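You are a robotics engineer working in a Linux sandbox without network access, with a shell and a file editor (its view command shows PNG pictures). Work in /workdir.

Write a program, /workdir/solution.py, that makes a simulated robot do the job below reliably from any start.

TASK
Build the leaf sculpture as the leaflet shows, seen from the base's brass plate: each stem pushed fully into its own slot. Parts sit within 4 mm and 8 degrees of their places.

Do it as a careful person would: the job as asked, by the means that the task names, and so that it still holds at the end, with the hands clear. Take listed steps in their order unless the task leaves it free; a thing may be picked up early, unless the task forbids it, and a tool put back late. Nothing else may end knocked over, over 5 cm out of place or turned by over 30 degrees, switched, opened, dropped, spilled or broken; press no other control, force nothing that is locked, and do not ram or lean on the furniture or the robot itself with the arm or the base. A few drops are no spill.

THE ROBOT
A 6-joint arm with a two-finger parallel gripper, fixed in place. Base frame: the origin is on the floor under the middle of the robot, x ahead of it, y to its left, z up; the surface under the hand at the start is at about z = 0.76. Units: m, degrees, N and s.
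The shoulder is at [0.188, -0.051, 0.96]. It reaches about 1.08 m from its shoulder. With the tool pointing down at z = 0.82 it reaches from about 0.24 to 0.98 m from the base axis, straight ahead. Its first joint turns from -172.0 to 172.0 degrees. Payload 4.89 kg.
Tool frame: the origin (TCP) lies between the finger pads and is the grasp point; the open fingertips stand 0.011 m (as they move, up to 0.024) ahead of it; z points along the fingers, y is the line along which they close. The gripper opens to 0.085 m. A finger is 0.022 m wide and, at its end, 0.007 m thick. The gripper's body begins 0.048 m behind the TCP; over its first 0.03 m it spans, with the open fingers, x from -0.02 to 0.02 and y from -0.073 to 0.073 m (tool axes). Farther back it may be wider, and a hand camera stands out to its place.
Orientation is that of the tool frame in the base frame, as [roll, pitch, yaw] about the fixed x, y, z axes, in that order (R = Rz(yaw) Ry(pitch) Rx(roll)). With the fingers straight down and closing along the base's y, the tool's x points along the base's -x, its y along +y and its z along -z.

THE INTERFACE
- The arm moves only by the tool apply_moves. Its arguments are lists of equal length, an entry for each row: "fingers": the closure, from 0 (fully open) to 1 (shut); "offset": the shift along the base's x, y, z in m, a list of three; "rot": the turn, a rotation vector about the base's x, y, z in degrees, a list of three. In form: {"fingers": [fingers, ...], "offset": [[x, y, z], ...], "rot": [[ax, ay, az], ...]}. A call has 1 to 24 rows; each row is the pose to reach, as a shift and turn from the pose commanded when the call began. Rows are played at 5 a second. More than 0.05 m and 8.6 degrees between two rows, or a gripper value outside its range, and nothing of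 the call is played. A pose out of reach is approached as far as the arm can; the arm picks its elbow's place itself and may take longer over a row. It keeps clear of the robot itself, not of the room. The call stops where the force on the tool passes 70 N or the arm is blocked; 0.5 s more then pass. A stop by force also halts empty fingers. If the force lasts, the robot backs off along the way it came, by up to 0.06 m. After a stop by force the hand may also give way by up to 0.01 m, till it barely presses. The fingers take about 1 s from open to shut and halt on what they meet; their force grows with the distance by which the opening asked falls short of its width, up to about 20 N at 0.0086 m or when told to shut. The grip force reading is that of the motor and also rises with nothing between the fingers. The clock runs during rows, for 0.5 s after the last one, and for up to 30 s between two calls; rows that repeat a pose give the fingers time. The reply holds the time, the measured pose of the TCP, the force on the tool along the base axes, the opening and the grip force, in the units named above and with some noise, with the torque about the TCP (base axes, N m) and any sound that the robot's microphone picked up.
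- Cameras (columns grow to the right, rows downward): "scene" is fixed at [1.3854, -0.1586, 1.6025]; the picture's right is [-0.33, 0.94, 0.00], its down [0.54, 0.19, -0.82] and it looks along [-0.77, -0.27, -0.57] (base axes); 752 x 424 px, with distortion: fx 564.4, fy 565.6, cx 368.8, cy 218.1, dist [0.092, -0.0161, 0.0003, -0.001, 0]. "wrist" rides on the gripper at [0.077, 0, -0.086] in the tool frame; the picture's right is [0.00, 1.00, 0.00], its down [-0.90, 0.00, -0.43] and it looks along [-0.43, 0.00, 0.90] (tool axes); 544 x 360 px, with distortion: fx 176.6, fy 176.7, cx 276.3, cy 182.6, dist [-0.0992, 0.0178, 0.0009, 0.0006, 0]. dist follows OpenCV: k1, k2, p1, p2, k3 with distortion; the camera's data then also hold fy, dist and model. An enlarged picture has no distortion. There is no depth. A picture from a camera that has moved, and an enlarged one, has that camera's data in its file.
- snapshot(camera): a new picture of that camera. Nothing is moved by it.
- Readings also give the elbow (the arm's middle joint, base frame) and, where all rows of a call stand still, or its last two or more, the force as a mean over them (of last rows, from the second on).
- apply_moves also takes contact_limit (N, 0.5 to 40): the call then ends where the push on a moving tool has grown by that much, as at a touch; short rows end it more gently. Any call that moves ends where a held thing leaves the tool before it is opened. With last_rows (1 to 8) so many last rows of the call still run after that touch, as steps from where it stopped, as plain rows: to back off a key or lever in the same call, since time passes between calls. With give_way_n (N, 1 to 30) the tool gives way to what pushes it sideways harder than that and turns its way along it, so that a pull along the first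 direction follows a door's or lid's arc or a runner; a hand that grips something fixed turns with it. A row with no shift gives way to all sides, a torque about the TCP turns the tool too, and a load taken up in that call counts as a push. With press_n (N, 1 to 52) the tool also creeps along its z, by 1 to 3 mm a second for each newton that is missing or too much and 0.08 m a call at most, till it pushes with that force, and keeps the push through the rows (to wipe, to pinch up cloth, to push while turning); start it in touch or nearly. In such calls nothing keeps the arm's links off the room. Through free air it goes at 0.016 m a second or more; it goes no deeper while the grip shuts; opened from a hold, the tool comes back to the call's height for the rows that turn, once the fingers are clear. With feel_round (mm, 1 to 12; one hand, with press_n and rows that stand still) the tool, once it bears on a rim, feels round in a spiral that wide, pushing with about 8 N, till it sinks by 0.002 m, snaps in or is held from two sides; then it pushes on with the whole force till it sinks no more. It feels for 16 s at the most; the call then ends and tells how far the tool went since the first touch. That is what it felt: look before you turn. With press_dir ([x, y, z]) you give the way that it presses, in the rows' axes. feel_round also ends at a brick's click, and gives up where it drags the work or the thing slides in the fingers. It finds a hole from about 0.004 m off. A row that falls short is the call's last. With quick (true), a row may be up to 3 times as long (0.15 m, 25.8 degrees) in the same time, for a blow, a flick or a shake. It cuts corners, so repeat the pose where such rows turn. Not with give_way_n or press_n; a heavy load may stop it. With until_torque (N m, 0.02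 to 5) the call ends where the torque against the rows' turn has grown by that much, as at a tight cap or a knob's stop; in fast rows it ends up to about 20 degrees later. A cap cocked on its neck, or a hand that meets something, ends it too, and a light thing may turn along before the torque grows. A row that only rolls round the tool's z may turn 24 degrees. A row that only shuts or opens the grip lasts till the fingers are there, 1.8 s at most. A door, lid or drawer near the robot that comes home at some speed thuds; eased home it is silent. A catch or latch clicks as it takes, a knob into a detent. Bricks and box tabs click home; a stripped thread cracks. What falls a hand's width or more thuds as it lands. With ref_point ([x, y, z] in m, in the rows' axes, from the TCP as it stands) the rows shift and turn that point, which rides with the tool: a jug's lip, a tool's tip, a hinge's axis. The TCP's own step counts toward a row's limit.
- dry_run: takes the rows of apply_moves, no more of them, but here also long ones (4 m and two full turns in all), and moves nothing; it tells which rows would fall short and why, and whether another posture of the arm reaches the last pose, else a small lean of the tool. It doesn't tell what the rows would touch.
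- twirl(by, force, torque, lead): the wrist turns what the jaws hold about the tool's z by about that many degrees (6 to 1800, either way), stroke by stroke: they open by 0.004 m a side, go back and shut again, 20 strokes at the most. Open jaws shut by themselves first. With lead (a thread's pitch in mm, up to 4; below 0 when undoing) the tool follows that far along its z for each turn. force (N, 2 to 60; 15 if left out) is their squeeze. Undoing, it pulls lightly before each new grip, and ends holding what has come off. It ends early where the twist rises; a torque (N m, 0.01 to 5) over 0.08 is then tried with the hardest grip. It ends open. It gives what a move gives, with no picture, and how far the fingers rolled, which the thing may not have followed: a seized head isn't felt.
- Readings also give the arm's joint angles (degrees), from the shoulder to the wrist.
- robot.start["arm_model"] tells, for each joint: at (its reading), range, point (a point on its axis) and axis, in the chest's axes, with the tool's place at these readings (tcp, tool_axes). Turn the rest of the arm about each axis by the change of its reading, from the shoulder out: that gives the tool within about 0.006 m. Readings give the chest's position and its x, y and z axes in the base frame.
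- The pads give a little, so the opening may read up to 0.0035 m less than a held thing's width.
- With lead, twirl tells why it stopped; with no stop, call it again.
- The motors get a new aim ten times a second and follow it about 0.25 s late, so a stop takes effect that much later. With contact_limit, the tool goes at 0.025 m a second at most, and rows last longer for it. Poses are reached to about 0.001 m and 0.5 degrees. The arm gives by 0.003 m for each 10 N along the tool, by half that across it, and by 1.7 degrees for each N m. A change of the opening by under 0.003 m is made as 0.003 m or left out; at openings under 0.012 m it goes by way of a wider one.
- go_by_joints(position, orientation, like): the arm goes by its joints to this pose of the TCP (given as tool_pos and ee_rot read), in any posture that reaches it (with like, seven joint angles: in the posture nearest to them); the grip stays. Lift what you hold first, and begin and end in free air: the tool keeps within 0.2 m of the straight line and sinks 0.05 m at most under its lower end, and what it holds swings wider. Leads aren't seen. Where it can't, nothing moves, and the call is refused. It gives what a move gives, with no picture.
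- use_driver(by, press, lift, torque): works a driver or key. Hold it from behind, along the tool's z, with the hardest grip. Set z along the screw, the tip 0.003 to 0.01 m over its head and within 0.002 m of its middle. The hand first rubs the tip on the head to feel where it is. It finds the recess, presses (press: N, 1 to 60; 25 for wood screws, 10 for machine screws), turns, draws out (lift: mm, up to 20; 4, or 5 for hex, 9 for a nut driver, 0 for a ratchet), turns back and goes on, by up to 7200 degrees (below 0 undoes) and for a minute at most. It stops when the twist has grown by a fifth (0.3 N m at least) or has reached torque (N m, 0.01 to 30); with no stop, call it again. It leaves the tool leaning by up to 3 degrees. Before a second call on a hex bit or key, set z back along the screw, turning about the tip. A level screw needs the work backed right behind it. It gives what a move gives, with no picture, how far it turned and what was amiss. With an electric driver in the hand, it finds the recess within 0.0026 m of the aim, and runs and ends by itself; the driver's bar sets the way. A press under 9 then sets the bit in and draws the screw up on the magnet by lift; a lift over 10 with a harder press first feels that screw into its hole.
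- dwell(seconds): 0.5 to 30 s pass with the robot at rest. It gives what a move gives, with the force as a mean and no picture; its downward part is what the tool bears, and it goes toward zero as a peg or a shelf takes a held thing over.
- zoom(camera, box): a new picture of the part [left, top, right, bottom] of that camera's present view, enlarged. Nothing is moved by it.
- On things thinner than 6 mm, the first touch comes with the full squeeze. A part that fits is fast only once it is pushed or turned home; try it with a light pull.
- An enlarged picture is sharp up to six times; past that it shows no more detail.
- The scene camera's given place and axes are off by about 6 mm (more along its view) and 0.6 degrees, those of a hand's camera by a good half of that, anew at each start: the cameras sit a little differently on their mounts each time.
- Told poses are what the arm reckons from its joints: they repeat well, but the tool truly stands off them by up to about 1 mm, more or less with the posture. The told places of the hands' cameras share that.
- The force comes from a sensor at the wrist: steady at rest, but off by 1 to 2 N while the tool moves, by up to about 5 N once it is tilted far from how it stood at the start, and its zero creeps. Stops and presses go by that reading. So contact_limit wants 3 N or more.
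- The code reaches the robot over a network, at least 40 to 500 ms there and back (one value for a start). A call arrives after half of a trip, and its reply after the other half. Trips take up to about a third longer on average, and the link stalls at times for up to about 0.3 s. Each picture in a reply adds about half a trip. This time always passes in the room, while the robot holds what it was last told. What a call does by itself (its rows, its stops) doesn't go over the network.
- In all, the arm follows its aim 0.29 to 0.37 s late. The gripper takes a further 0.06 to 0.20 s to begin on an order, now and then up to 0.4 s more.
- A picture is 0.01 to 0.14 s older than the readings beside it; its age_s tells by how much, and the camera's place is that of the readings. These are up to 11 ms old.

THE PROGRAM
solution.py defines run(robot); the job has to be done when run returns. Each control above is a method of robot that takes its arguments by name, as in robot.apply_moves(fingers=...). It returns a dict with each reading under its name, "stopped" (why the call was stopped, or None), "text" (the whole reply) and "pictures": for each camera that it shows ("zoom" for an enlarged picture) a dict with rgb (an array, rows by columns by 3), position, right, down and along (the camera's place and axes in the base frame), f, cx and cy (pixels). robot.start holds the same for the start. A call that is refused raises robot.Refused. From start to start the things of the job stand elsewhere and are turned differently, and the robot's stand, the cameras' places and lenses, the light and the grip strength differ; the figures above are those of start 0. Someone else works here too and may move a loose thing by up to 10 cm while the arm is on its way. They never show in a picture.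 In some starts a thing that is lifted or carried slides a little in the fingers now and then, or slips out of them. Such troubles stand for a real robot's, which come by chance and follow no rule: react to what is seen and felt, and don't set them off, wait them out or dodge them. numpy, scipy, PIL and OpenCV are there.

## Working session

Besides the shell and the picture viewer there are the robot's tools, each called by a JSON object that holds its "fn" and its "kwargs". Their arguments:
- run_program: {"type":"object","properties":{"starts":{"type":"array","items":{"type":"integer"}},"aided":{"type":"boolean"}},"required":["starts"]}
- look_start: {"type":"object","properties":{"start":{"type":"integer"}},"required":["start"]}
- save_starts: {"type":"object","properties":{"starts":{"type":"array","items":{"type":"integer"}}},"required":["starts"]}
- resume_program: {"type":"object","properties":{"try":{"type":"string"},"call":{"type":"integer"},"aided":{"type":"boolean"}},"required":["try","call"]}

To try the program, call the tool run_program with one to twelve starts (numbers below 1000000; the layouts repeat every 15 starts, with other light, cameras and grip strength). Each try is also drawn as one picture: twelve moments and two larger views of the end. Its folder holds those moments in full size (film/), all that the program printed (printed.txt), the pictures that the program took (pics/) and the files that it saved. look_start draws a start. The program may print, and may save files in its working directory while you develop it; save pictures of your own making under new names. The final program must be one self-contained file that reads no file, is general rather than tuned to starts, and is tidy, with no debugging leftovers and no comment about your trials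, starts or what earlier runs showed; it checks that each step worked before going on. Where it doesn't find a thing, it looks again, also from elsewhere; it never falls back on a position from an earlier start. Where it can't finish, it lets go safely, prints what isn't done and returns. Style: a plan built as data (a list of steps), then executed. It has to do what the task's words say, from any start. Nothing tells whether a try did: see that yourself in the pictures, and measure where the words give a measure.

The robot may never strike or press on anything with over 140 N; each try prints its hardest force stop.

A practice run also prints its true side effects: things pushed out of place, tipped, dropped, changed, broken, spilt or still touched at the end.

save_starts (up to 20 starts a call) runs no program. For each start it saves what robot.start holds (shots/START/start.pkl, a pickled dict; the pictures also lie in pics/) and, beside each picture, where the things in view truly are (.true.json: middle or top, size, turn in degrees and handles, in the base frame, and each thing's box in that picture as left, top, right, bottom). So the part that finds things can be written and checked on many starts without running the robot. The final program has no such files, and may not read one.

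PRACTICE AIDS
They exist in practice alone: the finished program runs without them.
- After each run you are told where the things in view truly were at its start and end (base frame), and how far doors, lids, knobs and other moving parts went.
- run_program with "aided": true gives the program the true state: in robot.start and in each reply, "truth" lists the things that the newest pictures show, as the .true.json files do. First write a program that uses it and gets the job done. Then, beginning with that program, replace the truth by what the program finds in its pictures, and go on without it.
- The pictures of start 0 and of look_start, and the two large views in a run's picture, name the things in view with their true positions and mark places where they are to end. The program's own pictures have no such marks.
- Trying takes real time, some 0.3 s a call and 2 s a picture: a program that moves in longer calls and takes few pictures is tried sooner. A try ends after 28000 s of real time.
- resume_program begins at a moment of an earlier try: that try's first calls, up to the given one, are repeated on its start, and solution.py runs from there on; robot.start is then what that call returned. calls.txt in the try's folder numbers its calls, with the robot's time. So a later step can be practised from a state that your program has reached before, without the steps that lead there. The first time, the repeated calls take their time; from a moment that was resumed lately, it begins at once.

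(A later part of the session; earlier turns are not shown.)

```bash
cd /workdir; cat src/f_stems.py src/g_map.py src/h_eyes.py
```

```text
# ---------------------------------------------------------------------------
# Stems. A stem's frame is at the tip of its tenon: z runs up to the leaf, x across the leaf.
# ---------------------------------------------------------------------------

LENGTHS = {"short": 0.099, "medium": 0.144, "tall": 0.189}
COLOURS = ("gold", "green", "black")
TENON, COLLAR_TOP, SHANK_RADIUS, LEAF = 0.016, 0.020, 0.003, 0.056
SEEN, WELL_SEEN = 0.33, 0.55
LEAF_PROFILE = np.array([(0, 5), (5, 10.5), (10, 14.3), (16, 17), (23, 18), (30, 17), (38, 14), (46, 9.3),
                         (52, 5), (56, 2)]) / 1000


@lru_cache(maxsize=None)
def stem_parts(length):
    """Tenon, collar, shank and leaf, each as the corners of a convex solid."""
    ring = [SHANK_RADIUS * heading(a)[:2] for a in np.arange(0, 360, 22.5)]
    return (np.vstack([box((-0.005, 0.005), (-0.0025, 0.0025), (0,)),
                       box((-0.006, 0.006), (-0.0035, 0.0035), (0.001, TENON))]),
            box((-0.009, 0.009), (-0.0065, 0.0065), (TENON, COLLAR_TOP)),
            np.array([(x, y, z) for x, y in ring for z in (COLLAR_TOP, length - LEAF + 0.002)]),
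            np.vstack([box((-half, half), (-0.002, 0.002), (length - LEAF + z,)) for z, half in LEAF_PROFILE]))


@lru_cache(maxsize=None)
def stem_beads(length):
    """Points within a stem, how thick it is round each, and which of them lie in the shank."""
    base = length - LEAF
    blade = [(x, 0, base + z, 0.002) for z in np.linspace(0.002, LEAF - 0.002, 13)
             for half in [np.interp(z, *LEAF_PROFILE.T) - 0.002] for x in np.linspace(-half, half, 5)]
    tenon = [(*p, 0.0035) for p in box((-0.003, 0.003), (0,), (0.0035, 0.008, 0.013))]
    collar = [(*p, 0.002) for p in box((-0.0075, 0, 0.0075), (-0.005, 0, 0.005), (0.018,))]
    shank = [(0, 0, z, SHANK_RADIUS) for z in np.arange(COLLAR_TOP + 0.003, base, 0.003)]
    beads = np.array(tenon + collar + blade + shank)
    return beads[:, :3], beads[:, 3], np.arange(len(beads)) >= len(beads) - len(shank)


def shades(view, boards):
    """How much each pixel looks like each colour, like gold that may be glaring, and like bare wood (0 to 255)."""
    if view.shades is None:
        r, g, b = np.moveaxis(np.log((view.rgb + np.float32(8)) / (view.camera.table_colour + 8)), -1, 0)
        base, block = (view.cover([board.corners()], 0.001) for board in boards)
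        green = ramp(g - r, 0.3, 0.55)
        warm = ramp(g, -1.5, -1.0) * (1 - ramp(g - r, 0.22, 0.35))
        gold = ramp(g - b + 0.15 * np.minimum(g, 0.4), 0.27, 0.42) * warm
        black = ramp(2.5 * (b - g) - g, 0.55, 0.9) * (1 - green)
        bright = ramp(view.rgb[..., 1] + np.float32(0), 200, 235) * ramp(g, 0.15, 0.3)
        yellow = ramp(g - b + 0.3 * np.minimum(g, 0), 0.08, 0.2) * warm
        glare = np.where(block, bright * ramp(b - g, 0.1, 0.2), np.maximum(yellow, bright * (1 - base)))
        shiny = np.maximum(gold, 0.7 * glare)
        wood = (1 - ramp(b - g, 0.08, 0.15)) * (1 - ramp(g - r, 0.2, 0.3)) * ramp(g, -1.6, -1.2) * (1 - gold)
        bare = np.where(base | block, 1 - np.max([gold, green, black], 0), wood)
        view.shades = {name: (255 * share).astype(np.uint8) for name, share in
                       dict(gold=gold, green=green, black=black, shiny=shiny, bare=bare).items()}
    return view.shades


class Stem:
    def __init__(self, size, colour, boards, at=None):
        self.size, self.colour, self.boards, self.pose = size, colour, boards, at
        self.length, self.name = LENGTHS[size], f"{size} {colour}"
        self.slot, self.failed = None, set()

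    @property
    def beads(self):
        return apply(self.pose, stem_beads(self.length)[0])

    def shift_from(self, other):
        """How far its ends lie from where they would be at another pose."""
        ends = [0 * UP, self.length * UP]
        return np.linalg.norm(apply(self.pose, ends) - apply(other, ends), axis=1).max()

    def hole_in(self, board):
        """The number of the hole that it stands in, or None."""
        if self.pose is None or not is_upright(self.pose):
            return None
        misses = apply(inverse(board.pose), self.pose[:3, 3]) + TENON * UP - board.holes
        return next(iter(np.flatnonzero(np.all(abs(misses) < [0.005, 0.005, 0.012], axis=1))), None)

    def is_home(self):
        """Whether it stands upright and fully down in its slot."""
        if self.slot is None or self.hole_in(self.boards[0]) != self.slot:
            return False
        off = inverse(seat(self.boards[0], self.slot)) @ self.pose
        return off[2, 3] < 0.002 and off[2, 2] > 0.997 and abs(off[0, 0]) > 0.95

    def outline(self, view):
        """Points of its silhouette, the pictured way outward at each, and the parts' numbers."""
        hulls = []
        for part in stem_parts(self.length):
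            pixels, depth = view.project(apply(self.pose, part))
            order = cv2.convexHull(pixels.astype(np.float32), returnPoints=False)[:, 0]
            order = np.append(order, order[0])
            sides = np.diff(pixels[order], axis=0)
            hulls.append((part[order], pixels[order], unit(sides[:, ::-1] * [1, -1] + 1e-9)))
        pixels_per_mm = 0.001 * view.f / depth.mean()
        found = []
        for k, (corners, pixels, normals) in enumerate(hulls):
            walked = np.append(0, np.linalg.norm(np.diff(pixels, axis=0), axis=1).cumsum())
            count = int(np.clip(walked[-1] / pixels_per_mm / (1.5, 1.5, 3.5, 3.0)[k], 4, 80))
            at = np.interp((np.arange(count) + 0.5) / count * walked[-1], walked, np.arange(len(walked)))
            side, share = at.astype(int), (at % 1)[:, None]
            spots = pixels[side] * (1 - share) + pixels[side + 1] * share + 1.2 * pixels_per_mm * normals[side]
            bare = np.all([(spots @ n.T - (p[:-1] * n).sum(1)).max(1) > 0.3 * pixels_per_mm for _, p, n in hulls], 0)
            points = corners[side] * (1 - share) + corners[side + 1] * share
            found.append((points[bare], normals[side][bare], np.full(bare.sum(), k)))
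        points, normals, parts = (np.concatenate(column) for column in zip(*found))
        seen = ~np.any([board.hides(view.pose[:3, 3], apply(self.pose, points)) for board in self.boards], axis=0)
        return points[seen], normals[seen], parts[seen]

    def contrast(self, view, lines, parts):
        """How sharply the colour changes along lines that lead out of it, and where that is its edge."""
        looks = shades(view, self.boards)
        own = sample(looks[self.colour], lines) / np.float32(255)
        lit = sample(looks["shiny"], lines) / np.float32(255) if self.colour == "gold" else own
        within = ndimage.uniform_filter1d(lit, 5, axis=1, origin=2)[:, :-1]
        beyond = ndimage.uniform_filter1d(0.7 * own + 0.3 * lit, 5, axis=1, origin=-2)[:, 1:]
        change = np.diff(np.sqrt(sample(view.rgb, lines) + np.float32(30)), axis=1)
        step = np.linalg.norm(ndimage.uniform_filter1d(change, 7, axis=1), axis=2) * 7
        change = np.linalg.norm(ndimage.gaussian_filter1d(change, 0.7, axis=1), axis=2)
        return change, ramp(within - beyond, 0.15, 0.55) * ramp(step, 0.5, 1.5)

    def support(self, views):
        """How well these views bear out its foot, shank and leaf, from 0 to 1."""
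        hits, counts = np.zeros(3), np.zeros(3)
        for view in views:
            edges = Edges(self, view, 0.002)
            part = np.maximum(edges.marks - 1, 0)
            hits += np.bincount(part, edges.hits(0.0006), 3)
            counts += np.bincount(part, minlength=3)
        shares = (hits + 1) / (counts + 6)
        return 0.7 * shares.mean() + 0.3 * shares.min()

    def fit(self, views, spread=(0.01, 0.01, 0.01, 0.2, 0.2, 0.5), pivot=None):
        """Bring its pose into line with these views and tell how well they bear it out.

        spread is how far it may be off, along its own axes and about them at the pivot.
        """
        middle = pose(UP * (self.length / 2 if pivot is None else pivot))
        first = self.pose @ middle

        def place(x):
            self.pose = first @ nudge(x) @ inverse(middle)

        settle([(self, view) for view in views], place, spread, (0.004, 0.003, 0.002, 0.0015, 0.001))
        return self.support(views)

    def fit_from(self, guesses, views, **options):
        """Fit it from each guess till one is good; tells whether any held, and else keeps the first."""
        best = SEEN, guesses[0]
        for self.pose in guesses:
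            best = max(best, (self.fit(views, **options), self.pose), key=lambda trial: trial[0])
            if best[0] > WELL_SEEN:
                break
        self.pose = best[1]
        return best[0] > SEEN


def is_upright(at):
    return at[2, 2] > 0.9


def seat(board, hole):
    """The pose of a stem that is pushed home in this hole."""
    return board.pose @ pose(board.holes[hole] - TENON * UP)


def layers(views, images, boards, chart, heights):
    """For each height, the sum of the views' images there, leaving out what the boards hide."""
    for z in heights:
        total = np.zeros((*chart.size[::-1], images[0].shape[2]), np.uint16)
        for view, image in zip(views, images):
            plane, eye = view.on_plane(image, chart, z), view.pose[:3, 3]
            for board in (b for b in boards if b.top > z):
                top = board.corners()[1::2]
                shadow = chart.cells(np.vstack([top, eye + (top - eye) * (eye[2] - z) / (eye[2] - board.top)]))
                cv2.fillConvexPoly(plane, cv2.convexHull(shadow.round().astype(np.int32)), (0, 0, 0, 0))
            total += plane
        yield total


@lru_cache(maxsize=None)
def probes(length):
    """Points in and just outside a stem, and weights that add up to 1 inside and -1 outside."""
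    base, around = length - LEAF, [heading(a) for a in range(0, 360, 90)]
    blade = [(side * half, 0, base + z) for z, half in LEAF_PROFILE[[2, 4, 6]] for side in (-1, 1)]
    groups = [
        (0.3, [(x, 0, z) for x in (-0.003, 0.003) for z in (0.003, 0.011)] + [(-0.007, 0, 0.018), (0.007, 0, 0.018)]),
        (0.3, [UP * z for z in np.linspace(0.024, base, 7)]),
        (0.4, [p - np.sign(p[0]) * 0.004 * EX for p in np.array(blade)] + [UP * (length - z) for z in (0.005, 0.03)]),
        (-0.15, [UP * -0.005, UP * -0.009]),
        (-0.15, [0.011 * way + 0.007 * UP for way in around]),
        (-0.35, [0.009 * way + UP * z for way in around for z in np.linspace(0.027, base - 0.004, 3)]),
        (-0.35, [p + np.sign(p[0]) * 0.005 * EX for p in np.array(blade)] + [UP * (length + 0.006)])]
    return (np.vstack([points for _, points in groups]).astype(np.float32),
            np.concatenate([[weight / len(points)] * len(points) for weight, points in groups]).astype(np.float32))


class ColourVolume:
    """For each small cube over the table, how well the views agree that it has a stem's colour."""

    STEP, HEIGHT = 0.002, 0.22

    def __init__(self, views, boards, area):
        self.chart = Chart(area, 0.0, self.STEP)
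        self.origin = np.float32([*self.chart.corner, TABLE - self.STEP / 2])
        images = []
        for view in views:
            looks = shades(view, boards)
            against = 90 + 0.65 * np.minimum(looks["bare"], 255 - looks["shiny"])
            images.append(np.dstack([looks["shiny"], looks["green"], looks["black"], against.astype(np.uint8)])
                          * view.clear[..., None])
        heights = self.origin[2] + np.arange(1, self.HEIGHT / self.STEP) * self.STEP
        self.cubes = np.zeros((3, len(heights) + 2, *self.chart.size[::-1]), np.uint8)
        for k, total in enumerate(layers(views, images, boards, self.chart, heights), 1):
            total = total[1:-1, 1:-1].astype(np.float32)
            share = total[..., :3] / (0.65 * total[..., :3] + total[..., 3:] + 200)
            self.cubes[:, k, 1:-1, 1:-1] = np.moveaxis(255 * ramp(share, 0.25, 0.8), 2, 0)
        self.random = np.random.default_rng(0)

    def values(self, colour, points):
        cubes = self.cubes[COLOURS.index(colour)]
        x, y, z = np.moveaxis(((points - self.origin) / self.STEP + 0.5).astype(np.int32), -1, 0)
        return cubes.ravel()[np.ravel_multi_index((z, y, x), cubes.shape, mode="clip")] / np.float32(255)

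    def seeds(self, colour):
        """Points of this colour, chiefly on thin things."""
        cubes = np.argwhere(self.cubes[COLOURS.index(colour)] > 110)
        cubes = cubes[self.random.permutation(len(cubes))[:150000]]
        points = self.origin + cubes[:, ::-1].astype(np.float32) * self.STEP
        ring = np.float32([0.01 * heading(a) for a in range(0, 360, 45)])
        thin = self.values(colour, points) - self.values(colour, points[:, None] + ring).mean(1)
        return points[self.random.random(len(points)) < ramp(thin, 0.1, 0.7) ** 2][:3000]

    def scores(self, stem, guesses):
        """A guess holds the places of the tenon's tip and the leaf's tip and the way across the leaf."""
        points, weights = probes(stem.length)
        z = unit(guesses[:, 1] - guesses[:, 0])
        y = unit(np.cross(z, guesses[:, 2]))
        frames = np.stack([np.cross(y, z), y, z], 1)
        feet = guesses[:, :2].mean(1) - z * stem.length / 2
        return self.values(stem.colour, feet[:, None] + points @ frames) @ weights, feet, frames

    def candidates(self, stem, seeds, count):
        """The likeliest poses of a stem."""
        random = self.random
        pairs = cKDTree(seeds).query_pairs(stem.length, output_type="ndarray")
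        pairs = pairs[np.linalg.norm(seeds[pairs[:, 0]] - seeds[pairs[:, 1]], axis=1) > 0.3 * stem.length]
        if not len(pairs):
            return []
        a, b = seeds[random.permuted(pairs[random.integers(len(pairs), size=60000)], axis=1).T]
        way = unit(b - a)
        foot = a - way * (random.random((len(a), 1)) ** 2 * (stem.length - np.linalg.norm(b - a, axis=1)[:, None]))
        across = np.cross(way, UP) + random.normal(size=way.shape) * random.choice([0.05, 1], (len(a), 1))
        guesses = np.stack([foot, foot + way * stem.length, unit(across)], 1).astype(np.float32)
        scores = self.scores(stem, guesses)[0]
        for keep, apart, reaches in ((150, 0.008, (4, 4, 3, 3, 2)), (25, 0.012, (4, 3, 2, 2, 1, 1)), (count, 0.02, ())):
            order, kept = np.argsort(-scores)[:3000], []
            while len(order) and len(kept) < keep:
                kept.append(order[0])
                order = order[abs(guesses[order, :2] - guesses[order[0], :2]).max((1, 2)) > apart]
            guesses, scores = guesses[kept], scores[kept]
            for reach in reaches:
                noise = random.normal(size=(len(kept), 40, 3, 3)) * random.random((len(kept), 40, 3, 1))
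                tries = (guesses[:, None] + noise * [[0.001], [0.001], [0.2]] * reach).astype(np.float32)
                tries[:, 0] = guesses
                tries[:, :, 2] = unit(tries[:, :, 2])
                trial = self.scores(stem, tries.reshape(-1, 3, 3))[0].reshape(len(kept), -1)
                guesses, scores = tries[np.arange(len(kept)), trial.argmax(1)], trial.max(1)
        return self.likely(stem, guesses, 0.15)

    def standing(self, stem):
        """The poses in the boards' holes that it may have."""
        seats = [seat(board, k) for board in stem.boards for k in range(len(board.holes))]
        guesses = [(at[:3, 3], at[:3, 3] + stem.length * UP + sway, at[:3, 0]) for at in seats
                   for sway in 0.06 * stem.length * box((-1, 0, 1), (-1, 0, 1), (0,))]
        guesses = np.array(guesses).reshape(len(seats), 9, 3, 3)
        best = self.scores(stem, guesses.reshape(-1, 3, 3))[0].reshape(-1, 9).argmax(1)
        return self.likely(stem, guesses[np.arange(len(seats)), best], 0.25)

    def likely(self, stem, guesses, least):
        scores, feet, frames = self.scores(stem, guesses)
        return [pose(foot, frame.T) for score, foot, frame in zip(scores, feet, frames) if score > least]


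def find_stems(stems, views, area, known=()):
    """Give each of these stems its pose within the area, or None; the known stems are elsewhere."""
    volume = ColourVolume(views, stems[0].boards, area)
    for colour in COLOURS:
        group, choices = [stem for stem in stems if stem.colour == colour], []
        others = [(stem, stem.pose) for stem in known if stem.colour == colour]
        seeds = volume.seeds(colour)
        for stem in group:
            choices.append([(SEEN, None)])
            last = [] if stem.pose is None else [stem.pose]
            for stem.pose in last + volume.standing(stem) + volume.candidates(stem, seeds, 5):
                near = [view for view in views if view.shows(view.project(stem.beads)[0]).any()]
                if near:
                    choices[-1].append((stem.fit(near), stem.pose))

        def distinct(choice):
            placed = others + [(stem, at) for stem, (_, at) in zip(group, choice) if at is not None]
            ends = [apply(at, [UP * 0.01, UP * (stem.length - 0.03)]) for stem, at in placed]
            return all(np.linalg.norm(a - b, axis=1).min() > 0.008 for a, b in itertools.combinations(ends, 2))

        best = max(filter(distinct, itertools.product(*choices)), key=lambda choice: sum(c[0] for c in choice),
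                   default=[(SEEN, None)] * len(group))
        for stem, (stem.quality, stem.pose) in zip(group, best):
            pass


# ---------------------------------------------------------------------------
# The table and whatever else stands on it
# ---------------------------------------------------------------------------

class DepthMap:
    """The depths seen in two views, of which the second was taken a little farther to the right."""

    def __init__(self, one, other):
        baseline = other.pose[:3, 3] - one.pose[:3, 3]
        ahead = one.pose[:3, 2] - unit(baseline) * (unit(baseline) @ one.pose[:3, 2])
        self.view = copy.copy(one)
        self.view.told = pose(one.pose[:3, 3], axes(ahead, baseline)) @ inverse(one.camera.error)
        self.view.f, self.view.centre, self.view.size = one.f * 0.75, one.centre * 0.75, tuple(
            int(k * 0.75) for k in one.size)
        greys, seen = [], []
        for view in (one, other):
            warp = self.view.lens @ self.view.pose[:3, :3].T @ view.pose[:3, :3] @ np.linalg.inv(view.lens)
            grey = (np.sqrt(cv2.GaussianBlur(view.rgb, (0, 0), 0.7).mean(2)) * 15.9).astype(np.uint8)
            greys.append(np.pad(cv2.warpPerspective(grey, warp, self.view.size), ((0, 0), (96, 0))))
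            seen.append(cv2.erode(cv2.warpPerspective(view.clear, warp, self.view.size), np.ones((7, 7))))
        matcher = cv2.StereoSGBM_create(minDisparity=0, numDisparities=96, blockSize=7, P1=300, P2=3000,
                                        disp12MaxDiff=1, uniquenessRatio=12, speckleWindowSize=300,
                                        speckleRange=1, preFilterCap=31)
        shift = matcher.compute(*greys)[:, 96:].astype(np.float32) / 16
        rows, columns = np.indices(shift.shape)
        partner = np.clip(columns - shift.round().astype(int), 0, shift.shape[1] - 1)
        shift *= (shift > 2) * seen[0] * seen[1][rows, partner] * (partner > 0)
        shift = cv2.dilate(shift, np.ones((5, 5)))
        self.view.clear = (shift > 0).astype(np.uint8)
        self.depths = self.view.f * np.linalg.norm(baseline) / np.maximum(shift, 1e-3)

    def gaps(self, points):
        """How far behind each point the surface seen through it lies; nan where none was seen."""
        pixels, depths = self.view.project(points)
        seen = self.view.shows(pixels)
        columns, rows = pixels.round().astype(int).T * seen
        return np.where(seen, self.depths[rows, columns] - depths, np.nan)


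class Clutter:
    """Where the table is, and the heights of all on it but the stems and the boards.

    Space is free where a view shows bare wood through it or a depth map shows something behind it.
    """

    STEP, HEIGHT = 0.004, 0.36

    def __init__(self, views, depth_maps, boards, stems, area):
        self.chart = chart = Chart(area, 0.0, self.STEP)
        self.table = self.find_table(depth_maps, boards)
        images = []
        for view in views:
            known = view.cover([apply(s.pose, part) for s in stems for part in stem_parts(s.length)], 0.003)
            bare = cv2.medianBlur(shades(view, boards)["bare"], 5)
            images.append(np.dstack([bare, 255 - bare]) * (view.clear & (1 - known))[..., None])
        heights = np.arange(1.5, self.HEIGHT / self.STEP, dtype=np.float32) * self.STEP
        free, strange = np.moveaxis(list(layers(views, images, boards, chart, TABLE + heights)), 3, 0)
        solid = (free < 130 + strange // 6) & (strange > 400)
        cubes = np.argwhere(solid)
        points = np.column_stack([chart.places(cubes[:, :0:-1]), TABLE + heights[cubes[:, 0]]])
        gaps = np.array([depth_map.gaps(points) for depth_map in depth_maps])
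        surface = np.zeros_like(solid)
        surface[tuple(cubes.T)] = (abs(gaps) < 0.01).sum(0) > 1
        solid[tuple(cubes.T)] = (gaps > 0.015).sum(0) <= (abs(gaps) < 0.015).sum(0) // 2
        borne = np.cumsum(~solid, axis=0) <= 4
        solid = ndimage.binary_opening(solid & (borne | surface), np.ones((1, 3, 3)))
        labels = ndimage.label(solid)[0]
        solid &= np.isin(labels, np.unique(labels[:4, ndimage.binary_dilation(self.table, iterations=8)]))
        self.heights = (solid * (heights + self.STEP / 2)[:, None, None]).max(0)
        self.heights *= ndimage.binary_dilation(self.table, iterations=15)

    def find_table(self, depth_maps, boards):
        cells = np.indices(self.chart.size[::-1]).reshape(2, -1).T[:, ::-1]
        gaps = np.array([m.gaps(np.insert(self.chart.places(cells), 2, TABLE, axis=1)) for m in depth_maps])
        level = ((gaps < 0.04).sum(0) > (gaps > 0.1).sum(0)).reshape(self.chart.size[::-1]).astype(np.uint8)
        for step, width in ((cv2.MORPH_CLOSE, 7), (cv2.MORPH_OPEN, 25)):
            level = cv2.morphologyEx(level, step, np.ones((width, width)))
        for board in boards:
            cv2.fillConvexPoly(level, cv2.convexHull(self.chart.cells(board.corners()).astype(np.int32)), 1)
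        return ndimage.binary_fill_holes(level)


class Eyes:
    """Takes views, leaving out what the robot itself hides."""

    def __init__(self, robot, arm):
        self.robot, self.arm = robot, arm
        self.scene, self.wrist = (Camera(name, robot.start["pictures"][name]) for name in ("scene", "wrist"))
        self.mount = inverse(arm.pose) @ told_pose(self.wrist.first)

    def take(self, camera, boxes):
        view = View(camera, [self.robot.zoom(camera=camera.name, box=box_)["pictures"]["zoom"] for box_ in boxes])
        hand, links = self.arm.parts()
        view.hide(hand + links if camera is self.scene else hand[:9], 0.001)
        return view

    def wide(self, camera):
        if camera is self.scene:
            return self.take(camera, [camera.window(camera.size * (u, v), 1.9)
                                      for u in (0.25, 0.75) for v in (0.25, 0.75)])
        return self.take(camera, [camera.window(camera.size * (u, v), 2.7)
                                  for u in (0.335, 0.68) for v in (0.2, 0.54)])

    def close(self, camera, points, detail, most=4):
        """A view of these points, with pixels as small as detail if so many pictures allow it."""
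        told = told_pose(camera.first) if camera is self.scene else self.arm.pose @ self.mount
        distance = np.linalg.norm(np.mean(points, axis=0) - told[:3, 3])
        for zoom in np.clip(distance / detail / camera.first["f"], 1.5, 6) * 0.9 ** np.arange(14):
            boxes = camera.windows(told, points, max(zoom, 1.2))
            if len(boxes) <= most:
                break
        return self.take(camera, boxes[:most])
```

```bash
cd /workdir; cat src/i_space.py src/j_plan.py
```

```text
# ---------------------------------------------------------------------------
# Grasps, and the room that the robot has for them
# ---------------------------------------------------------------------------

STAND_OFF, LIFT = 0.045, 0.04


@lru_cache(maxsize=None)
def hand_points(opening):
    """Points on the fingers, and on the rest of the hand."""
    def skin(parts, spacing):
        points = np.vstack([np.linspace(a, b, int(np.linalg.norm(b - a) / spacing) + 2) for part in parts
                            for face in part[ConvexHull(part).simplices] for a, b in itertools.combinations(face, 2)])
        return points[np.unique((points / spacing).round(), axis=0, return_index=True)[1]]

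    parts = [part * [1, side, 1] for part in finger_parts(opening) for side in (1, -1)]
    return np.vstack([skin(parts[:4], 0.005), *parts[:4]]), skin(parts[4:] + body_parts(), 0.012)


def hand_gaps(tool, opening, points, radii):
    """How far beads are from the fingers, and from the rest of the hand."""
    local = apply(inverse(tool), points)
    local[:, 1] = abs(local[:, 1])
    return [solid.distance(local) - radii for solid in hand_solids(opening)]


@dataclass(frozen=True, eq=False)
class Grasp:
    tool: np.ndarray  # the tool's pose in the stem's frame
    width: float  # of what comes between the pads
    spare: float  # how much shallower it may be
    cost: float
    key: tuple
    grounded: bool = False  # whether the fingertips are to go down till they touch

    def opening(self, margin):
        return round(self.width + (0.012 if margin > 0.002 else 0.007), 3)


def pinch(place, roll, pitch, flip, depth):
    """The tool's pose in a stem's frame, with the pads' foremost corner so deep past its axis at this place.

    The fingers close across the leaf at roll 0 and lean over it at a pitch above 0; with flip 1 the
    camera is on the tenon's side.
    """
    side, sine, cosine = heading(roll + 90), np.sin(np.radians(pitch)), np.cos(np.radians(pitch))
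    z, x = -side * cosine - UP * sine, side * sine - UP * cosine
    tips = UP * place - side * depth + np.sign(pitch) * PAD_HALF_WIDTH * x
    return pose(tips - z * fingertip(0.006), axes(z, flip * x))


def flange_pinch(roll, offset, flip):
    """The tool's pose in a stem's frame, to pinch the collar by its faces with the fingertips on the tenon."""
    side, across = heading(roll + 90), heading(roll)
    tips = UP * (TENON + COLLAR_TOP) / 2 + side * (abs(side) @ [0.006, 0.0035, 0]) + across * offset
    return pose(tips + side * fingertip(0.004), axes(-side, flip * across))


@lru_cache(maxsize=None)
def shank_places(length, roll, pitch, depth):
    """Places on the shank where the pads fit between collar and leaf, with the play at each."""
    points, radii, shank = stem_beads(length)
    places = np.arange(COLLAR_TOP + 0.002, length - LEAF, 0.001)
    moved = (points[~shank] - places[:, None, None] * UP).reshape(-1, 3)
    gaps = [hand_gaps(pinch(0, roll, pitch, 1, depth), opening, moved, np.tile(radii[~shank], len(places)))
            for opening in (0.006, 0.018)]
    play = np.min(gaps, axis=(0, 1)).reshape(len(places), -1).min(1)
    good = np.flatnonzero(play >= max(min(play.max() - 0.0002, 0.004), 0.0012))
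    if not len(good):
        return []
    count = int(np.ptp(places[good]) / 0.012) + 1
    chosen = good[np.linspace(0, len(good) - 1, count).astype(int)] if count > 1 else good[[len(good) // 2]]
    return list(zip(places[chosen], play[chosen]))


@lru_cache(maxsize=None)
def grasps_at_roll(length, roll, upright):
    """The ways to hold a stem with the fingers closing along this direction."""
    kinds = []
    askew = abs((roll + 45) % 90 - 45)
    flat = abs((roll + 90) % 180 - 90) < 45
    for pitch, depth in itertools.product((45, 35, 55, 25, 65, 0, -20, -35, -50), (0.008, 0.005)):
        for place, play in shank_places(length, roll, pitch, depth):
            cost = abs(pitch - 45) / 40 + 8 * abs(place - 0.4 * length) + 100 * max(0.004 - play, 0) + (depth < 0.006) / 5
            kinds.append(("shank", place, pitch, depth, 0.006, depth - 0.0025, cost))
    if askew < 16 and not flat:
        for pitch in (90, 70, 50) if upright else (0, 25, -25, 45):
            depth = 0.011 if upright else 0.008
            kinds.append(("leaf", length - 0.03, pitch, depth, 0.004, depth + 0.008, 1.0 + abs(pitch - 90) / 90))
    if askew < 21 and not upright:
        for pitch in (0, 25, -25):
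            width = 0.018 if flat else 0.013
            kinds.append(("collar", 0.017 + pitch / 5000, pitch, 0.006, width, 0.006, 2.5 + abs(pitch) / 50))
            if flat:
                kinds.append(("edges", length - 0.033, pitch, 0.006, 0.036, 0.0055, 3.5 + abs(pitch) / 50))
    grasps = []
    for flip in (1, -1):
        grasps += [Grasp(pinch(place, roll, pitch, flip, depth), width, spare, cost + (flip < 0) / 2,
                         (kind, round(place / 0.025), round(roll / 90), pitch, flip))
                   for kind, place, pitch, depth, width, spare, cost in kinds]
        corner = np.sign(heading(roll + 90)) * [0.009, 0.0065, 0] @ heading(roll)
        for offset in () if upright else (0, 0.009, -0.009):
            if askew < 6 or offset * corner >= 0:
                grasps.append(Grasp(flange_pinch(roll, offset, flip), 0.004, 0.0005, 4.5 + 50 * abs(offset),
                                    ("flange", offset, round(roll / 90), 0, flip), grounded=True))
    points, radii, _ = stem_beads(length)
    return [grasp for grasp in grasps if hand_gaps(grasp.tool, grasp.width, points, radii)[1].min() > 0.002]


def grasps_for(stem, at):
    """The ways to hold a stem that lies or stands so, the better first."""
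    upright = is_upright(at)
    level = 0 if upright else 5 * round((bearing(at[2, :2]) - 90) / 5)
    rolls = [q + k for q in range(0, 360, 90) for k in (0, 20, -20)] if upright else (0, 10, -10, 20, -20)
    grasps = [replace(grasp, cost=grasp.cost + abs((roll + 45) % 90 - 45) / 12)
              for roll in rolls for grasp in grasps_at_roll(stem.length, (level + roll) % 360, upright)]
    return sorted(grasps, key=lambda grasp: grasp.cost)


class Space:
    """The room that boards, clutter and some stems leave, less a margin."""

    STEP = 0.0015

    def __init__(self, kinematics, clutter, boards, stems, margin):
        self.kinematics, self.margin, self.boards = kinematics, margin, boards
        coarse = clutter.chart
        self.chart = Chart([coarse.corner, coarse.places(np.array(coarse.size) - 1)], 0.0, self.STEP)
        things = cv2.warpAffine(clutter.heights, np.eye(2, 3) * coarse.step / self.STEP, self.chart.size,
                                flags=cv2.INTER_NEAREST)
        ground = np.zeros_like(things)
        for board in boards:
            outline = cv2.convexHull(self.chart.cells(board.corners()).round().astype(np.int32))
            cv2.fillConvexPoly(ground, outline, board.size[2])
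        beads = np.vstack([np.zeros((0, 5))] + [
            np.column_stack([apply(s.pose, points), radii, np.full(len(radii), is_upright(s.pose))])
            for s in stems for points, radii, _ in [stem_beads(s.length)]])
        self.beads, tops = beads[:, :3], np.zeros_like(things)
        high = (beads[:, 4] > 0) | (beads[:, 2] > TABLE + 0.05)
        self.points, self.radii = beads[high, :3], beads[high, 3]
        for heights, some in ((tops, beads[high]), (ground, beads[~high])):
            for way in [0 * UP] + [heading(a) for a in range(0, 360, 45)]:
                rims = some[:, :3] + (some[:, 3:4] - self.STEP / 2) * way
                np.maximum.at(heights, self.index(rims), some[:, 2] + some[:, 3] - TABLE)
        self.fine = self.grown(np.maximum(ground, things + 0.003 * (things > 0)), margin)
        self.rough = np.maximum(self.grown(ground, 0.003 + margin), self.grown(things, 0.006 + 2 * margin))
        self.all = np.max([ground, things, tops], axis=0)
        self.wide, self.far = self.grown(self.all, 0.012 + 2 * margin), self.grown(self.all, 0.06)

    def grown(self, heights, margin):
        cells = int(margin / self.STEP + 0.5)
        shape = cv2.MORPH_ELLIPSE if cells < 6 else cv2.MORPH_RECT
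        return cv2.dilate(heights, cv2.getStructuringElement(shape, (2 * cells + 1,) * 2))

    def index(self, points):
        cells = np.clip(self.chart.cells(points) + 0.5, 0, np.array(self.chart.size) - 1).astype(int)
        return cells[..., 1], cells[..., 0]

    def above(self, heights, points):
        """How far these points keep above a map of heights."""
        return (points[..., 2] - TABLE - heights[self.index(points)]).min(-1)

    def arm_clear(self, tool):
        q = self.kinematics.joints(tool)
        if q is None:
            return False
        places = self.kinematics.chain(q)[0][2:]
        return self.above(self.far, np.linspace(places[:-1], places[1:], 5).reshape(-1, 3)) > 0.06

    def hand_clear(self, tool, opening, upwards=0.0):
        """Whether there is room for the hand at this pose, and for so far above it."""
        fingers, body = (apply(tool, points) for points in hand_points(opening))
        if self.above(self.fine, fingers) < 0 or self.above(self.rough, body) < 0.003 + self.margin:
            return False
        rises = np.arange(0, upwards + 0.001, 0.012)
        points = (self.points - rises[:, None, None] * UP).reshape(-1, 3)
        near = np.linalg.norm(points - apply(tool, -0.07 * UP), axis=1) < 0.14
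        if near.any():
            fingers, body = hand_gaps(tool, opening, points[near], np.tile(self.radii, len(rises))[near])
            if fingers.min() < self.margin or body.min() < self.margin + 0.001:
                return False
        return self.arm_clear(tool)

    def sunk(self, tool, opening):
        """How far the tool would have to rise for its fingers to clear what lies under them."""
        return 0.0005 - self.above(self.fine, apply(tool, hand_points(opening)[0]))

    def workable(self, tool, grasp):
        """Whether the open hand can come and go along its axis, and the shut one from above."""
        opening = grasp.opening(self.margin)
        return (all(self.hand_clear(tool @ pose(-k * UP), opening) for k in (0, STAND_OFF / 2, STAND_OFF))
                and self.arm_clear(shifted(tool, LIFT * UP))
                and self.hand_clear(tool, grasp.width, 0.16)
                and self.hand_clear(tool @ pose(-STAND_OFF * UP), opening, 0.16))

    def fitted(self, at, grasp):
        """This grasp on a stem at this pose, made as shallow as it has to be; or None."""
        tool = at @ grasp.tool
        rise = max(self.sunk(tool, grasp.opening(self.margin)), 0)
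        if rise > grasp.spare or not self.workable(shifted(tool, rise * UP), grasp):
            return None
        return replace(grasp, tool=inverse(at) @ shifted(tool, rise * UP), grounded=grasp.grounded or rise > 0)

    def stem_clear(self, stem, at):
        """Whether a stem can be lowered to stand at this pose."""
        points = apply(at, stem_beads(stem.length)[0])[:, :2]
        return not len(self.beads) or cKDTree(self.beads[:, :2]).query(points)[0].min() > 0.006

    def route(self, arm, a, b, opening, load):
        """Poses to go through from a to b, as low as is safe, with these points in the hand; or None."""
        body = np.vstack([*hand_points(opening), load])
        for z in np.arange(max(a[2, 3], b[2, 3]), TABLE + 0.5, 0.025):
            ends = [self.kinematics.nearby(shifted(end, (z - end[2, 3]) * UP)) for end in (a, b)]
            if any(end is None for end in ends):
                continue
            if not all(self.hand_clear(row, opening) for end, top in zip((a, b), ends)
                       for row in arm.rows_between(end, top, 0.5)[1:]):
                continue
            rows = arm.rows_between(*ends, 0.4)
            lowest = [self.above(self.wide, apply(row, body)) for row in ends + rows]
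            if min(lowest) > 0.008 + 2 * self.margin and all(map(self.arm_clear, rows)):
                return [*ends, b]
        return None


# ---------------------------------------------------------------------------
# Planning. A stem goes to its slot in one move if a grasp suits both places. Otherwise it is first
# laid down afresh or stood in a hole of the block, where it can be taken another way.
# ---------------------------------------------------------------------------

MARGINS = (0.004, 0.0022, 0.0008)
MOVE_COST = 2.0


@dataclass
class Place:
    """A stem's pose on the table, or in a board's frame."""
    at: np.ndarray
    board: Board = None

    @property
    def pose(self):
        return self.board.pose @ self.at if self.board else self.at


@dataclass
class Move:
    stem: Stem
    grasp: Grasp
    place: Place
    margin: float


def hole_places(board, hole):
    return [Place(pose(board.holes[hole] - TENON * UP, turn(UP, half)), board) for half in (0, 180)]


def lying(stem, middle, towards, roll):
    """The pose of a stem at rest on the table, on a face (roll 0 or 180) or on an edge."""
    low, far, high = (0.0065, stem.length - 0.002, 0.002) if roll % 180 == 0 else (0.009, stem.length - 0.033, 0.018)
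    z = unit(heading(towards) + UP * (high - low) / (far - 0.018))
    collar = np.array([*middle[:2], TABLE + low]) - heading(towards) * (stem.length / 2 - 0.018)
    return pose(collar - 0.018 * z, axes(z, heading(towards + 90)) @ turn(UP, roll))


class Planner:
    """Finds the next move for one stem, among the other things as they are."""

    def __init__(self, space, clutter, stem, avoid):
        """With points to avoid, the stem is only to be moved aside from them."""
        self.space, self.clutter, self.stem, self.avoid = space, clutter, stem, avoid
        self.base, self.block = space.boards
        self.slot = hole_places(self.base, stem.slot)

    def takes(self):
        grasps = (g for g in grasps_for(self.stem, self.stem.pose) if g.key[:3] not in self.stem.failed)
        return list(filter(None, (self.space.fitted(self.stem.pose, grasp) for grasp in grasps)))

    def puts(self, grasp, place):
        tool = place.pose @ grasp.tool
        if place.board:
            return grasp.key[0] in ("shank", "leaf") and self.space.workable(tool, grasp)
        rise = max(self.space.sunk(tool, grasp.opening(self.space.margin)), 0)
        return rise < 0.007 and self.space.workable(shifted(tool, rise * UP), grasp)

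    def holes(self):
        """The free holes of the block, those nearer to the robot first."""
        places = [place for hole in range(len(self.block.holes)) for place in hole_places(self.block, hole)
                  if self.space.stem_clear(self.stem, place.pose)
                  and np.all(np.linalg.norm(self.avoid - place.pose[:3, 3], axis=1) > 0.12)]
        return sorted(places, key=lambda place: np.linalg.norm(place.pose[:3, 3] - self.space.kinematics.origin))

    def spots(self, rolls):
        """Free places to lie on the table, the roomier and nearer first."""
        space, stem, chart = self.space, self.stem, self.clutter.chart
        taken = space.all > 0
        taken[space.index(self.avoid)] = True
        room = cv2.distanceTransform((~taken).astype(np.uint8), cv2.DIST_L2, 3) * space.STEP
        edge = cv2.distanceTransform(np.pad(self.clutter.table, 1).astype(np.uint8), cv2.DIST_L2, 3) * chart.step
        middles = chart.places(np.argwhere(self.clutter.table[::5, ::5])[:, ::-1] * 5)
        detour = sum(np.linalg.norm(middles - at[:2, 3], axis=1) for at in (stem.pose, self.slot[0].pose))
        ranked = []
        for towards in range(0, 360, 30):
            points = middles[:, None] + np.linspace(-0.5, 0.5, 9)[:, None] * stem.length * heading(towards)[:2]
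            free = room[space.index(points)].min(1)
            inside = sample(edge, chart.cells(points) + 1)
            cost = detour - 8 * np.minimum(free, 0.06) - 3 * np.minimum(inside.min(1), 0.12)
            cost[(free < 0.03) | (inside.min(1) < 0.045) | (inside[:, 4] < 0.07)] = np.inf
            for _ in range(5):
                k = cost.argmin()
                if np.isfinite(cost[k]):
                    ranked.append((cost[k], towards, middles[k]))
                cost[np.linalg.norm(middles - middles[k], axis=1) < 0.09] = np.inf
        return [Place(lying(stem, middle, towards, roll))
                for _, towards, middle in sorted(ranked, key=lambda spot: spot[0]) for roll in rolls]

    def onward(self, places, goals, most):
        """Those of these places from which one move leads to one of the goals, with that move's cost."""
        suited = {}
        for place in places:
            side = is_upright(place.pose) or round(bearing(place.pose[2, :2]) / 90) % 4 + 2
            if side not in suited:
                good = (g for g in grasps_for(self.stem, place.pose) if any(self.puts(g, goal) for goal in goals))
                suited[side] = list(itertools.islice(good, most))
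            grasp = next((g for g in suited[side] if self.space.fitted(place.pose, g)), None)
            if grasp:
                yield place, grasp.cost

    def best(self, grasps, places):
        """The cheapest way into one of these places, which come with the cost of going on from them."""
        found = []
        for rank, (place, cost) in enumerate(places):
            grasp = next((g for g in grasps if self.puts(g, place)), None)
            if grasp:
                found.append((grasp.cost + cost + rank / 20, Move(self.stem, grasp, place, self.space.margin)))
            if len(found) == 6:
                break
        return min(found, key=lambda way: way[0], default=(np.inf, None))

    def next_move(self, grasps, may_seat):
        """The best first move with one of these grasps, and the cost of the whole way."""
        ways = [self.best(grasps, [(place, 0) for place in self.slot if may_seat])]
        if grasps and ways[0][0] > MOVE_COST + 1:
            level = abs(grasps[0].tool[0, 2]) < abs(grasps[0].tool[1, 2]) or is_upright(self.stem.pose)
            spots = self.spots((0, 180) if level else (0, 180, 90, 270))
            spots = [place for place in spots if any(self.puts(g, place) for g in grasps[:25])]
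            holes = list(self.onward(self.holes(), self.slot, 12))
            ways.append(self.best(grasps, ((p, c + MOVE_COST) for p, c in self.onward(spots, self.slot, 12))))
            ways.append(self.best(grasps, [(p, c + MOVE_COST + 0.5) for p, c in holes]))
            if not any(move for _, move in ways):
                further = self.onward(spots, [place for place, _ in holes[:6]], 12)
                ways.append(self.best(grasps, ((p, c + 2 * MOVE_COST + 2) for p, c in further)))
                ways.append(self.best(grasps, [(p, 20) for p in spots if len(self.avoid)]))
        return min(ways, key=lambda way: way[0])


def lies_on(upper, lower):
    """Whether lifting one stem would lift the other."""
    (a, ra, _), (b, rb, _) = stem_beads(upper.length), stem_beads(lower.length)
    gaps = apply(upper.pose, a)[:, None] - apply(lower.pose, b)
    over = np.linalg.norm(gaps[..., :2], axis=2) < ra[:, None] + rb - 0.0005
    return over.any() and not is_upright(upper.pose) and np.median(gaps[..., 2][over]) > 0.002


def best_move(table, stem, held=None, may_seat=True, avoid=np.zeros((0, 3))):
    """The cost and the next move for a stem, with the widest margin that is worth its while."""
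    best = np.inf, None
    for level, margin in enumerate(MARGINS):
        if best[0] > 1.5 * level + 0.5:
            planner = Planner(table.space(margin, stem), table.clutter, stem, avoid)
            may_seat = may_seat and planner.space.stem_clear(stem, planner.slot[0].pose)
            cost, move = planner.next_move([held] if held else planner.takes(), may_seat)
            best = min(best, (cost + 1.5 * level, move), key=lambda way: way[0])
    return best


def choose_move(table, wanted):
    """A move that brings one of the wanted stems nearer to its slot, if need be by clearing the way; or None."""
    loose = [stem for stem in table.known() if not stem.is_home()]
    free = [stem for stem in loose if not any(lies_on(other, stem) for other in loose if other is not stem)]
    ways = [(np.inf, None)]
    for stem in (stem for stem in wanted if stem in free):
        ways.append(best_move(table, stem))
        if ways[-1][0] < 3 * MOVE_COST:
            break
    move = min(ways, key=lambda way: way[0])[1]
    if move:
        return move
    in_the_way = []
    for stem, other in itertools.product((stem for stem in wanted if stem in loose), free):
        avoid = np.vstack([stem.beads, seat(table.base, stem.slot)[:3, 3]])
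        gap = cKDTree(avoid[:, :2]).query(other.beads[:, :2])[0].min()
        if other is not stem and gap < (0.1 if is_upright(other.pose) else 0.028):
            in_the_way.append((gap - lies_on(other, stem), other, avoid))
    for _, other, avoid in sorted(in_the_way, key=lambda entry: entry[0]):
        move = best_move(table, other, may_seat=False, avoid=avoid)[1]
        if move:
            return move
    return next(filter(None, (best_move(table, stem)[1] for stem in wanted if stem in loose and stem not in free)), None)
```

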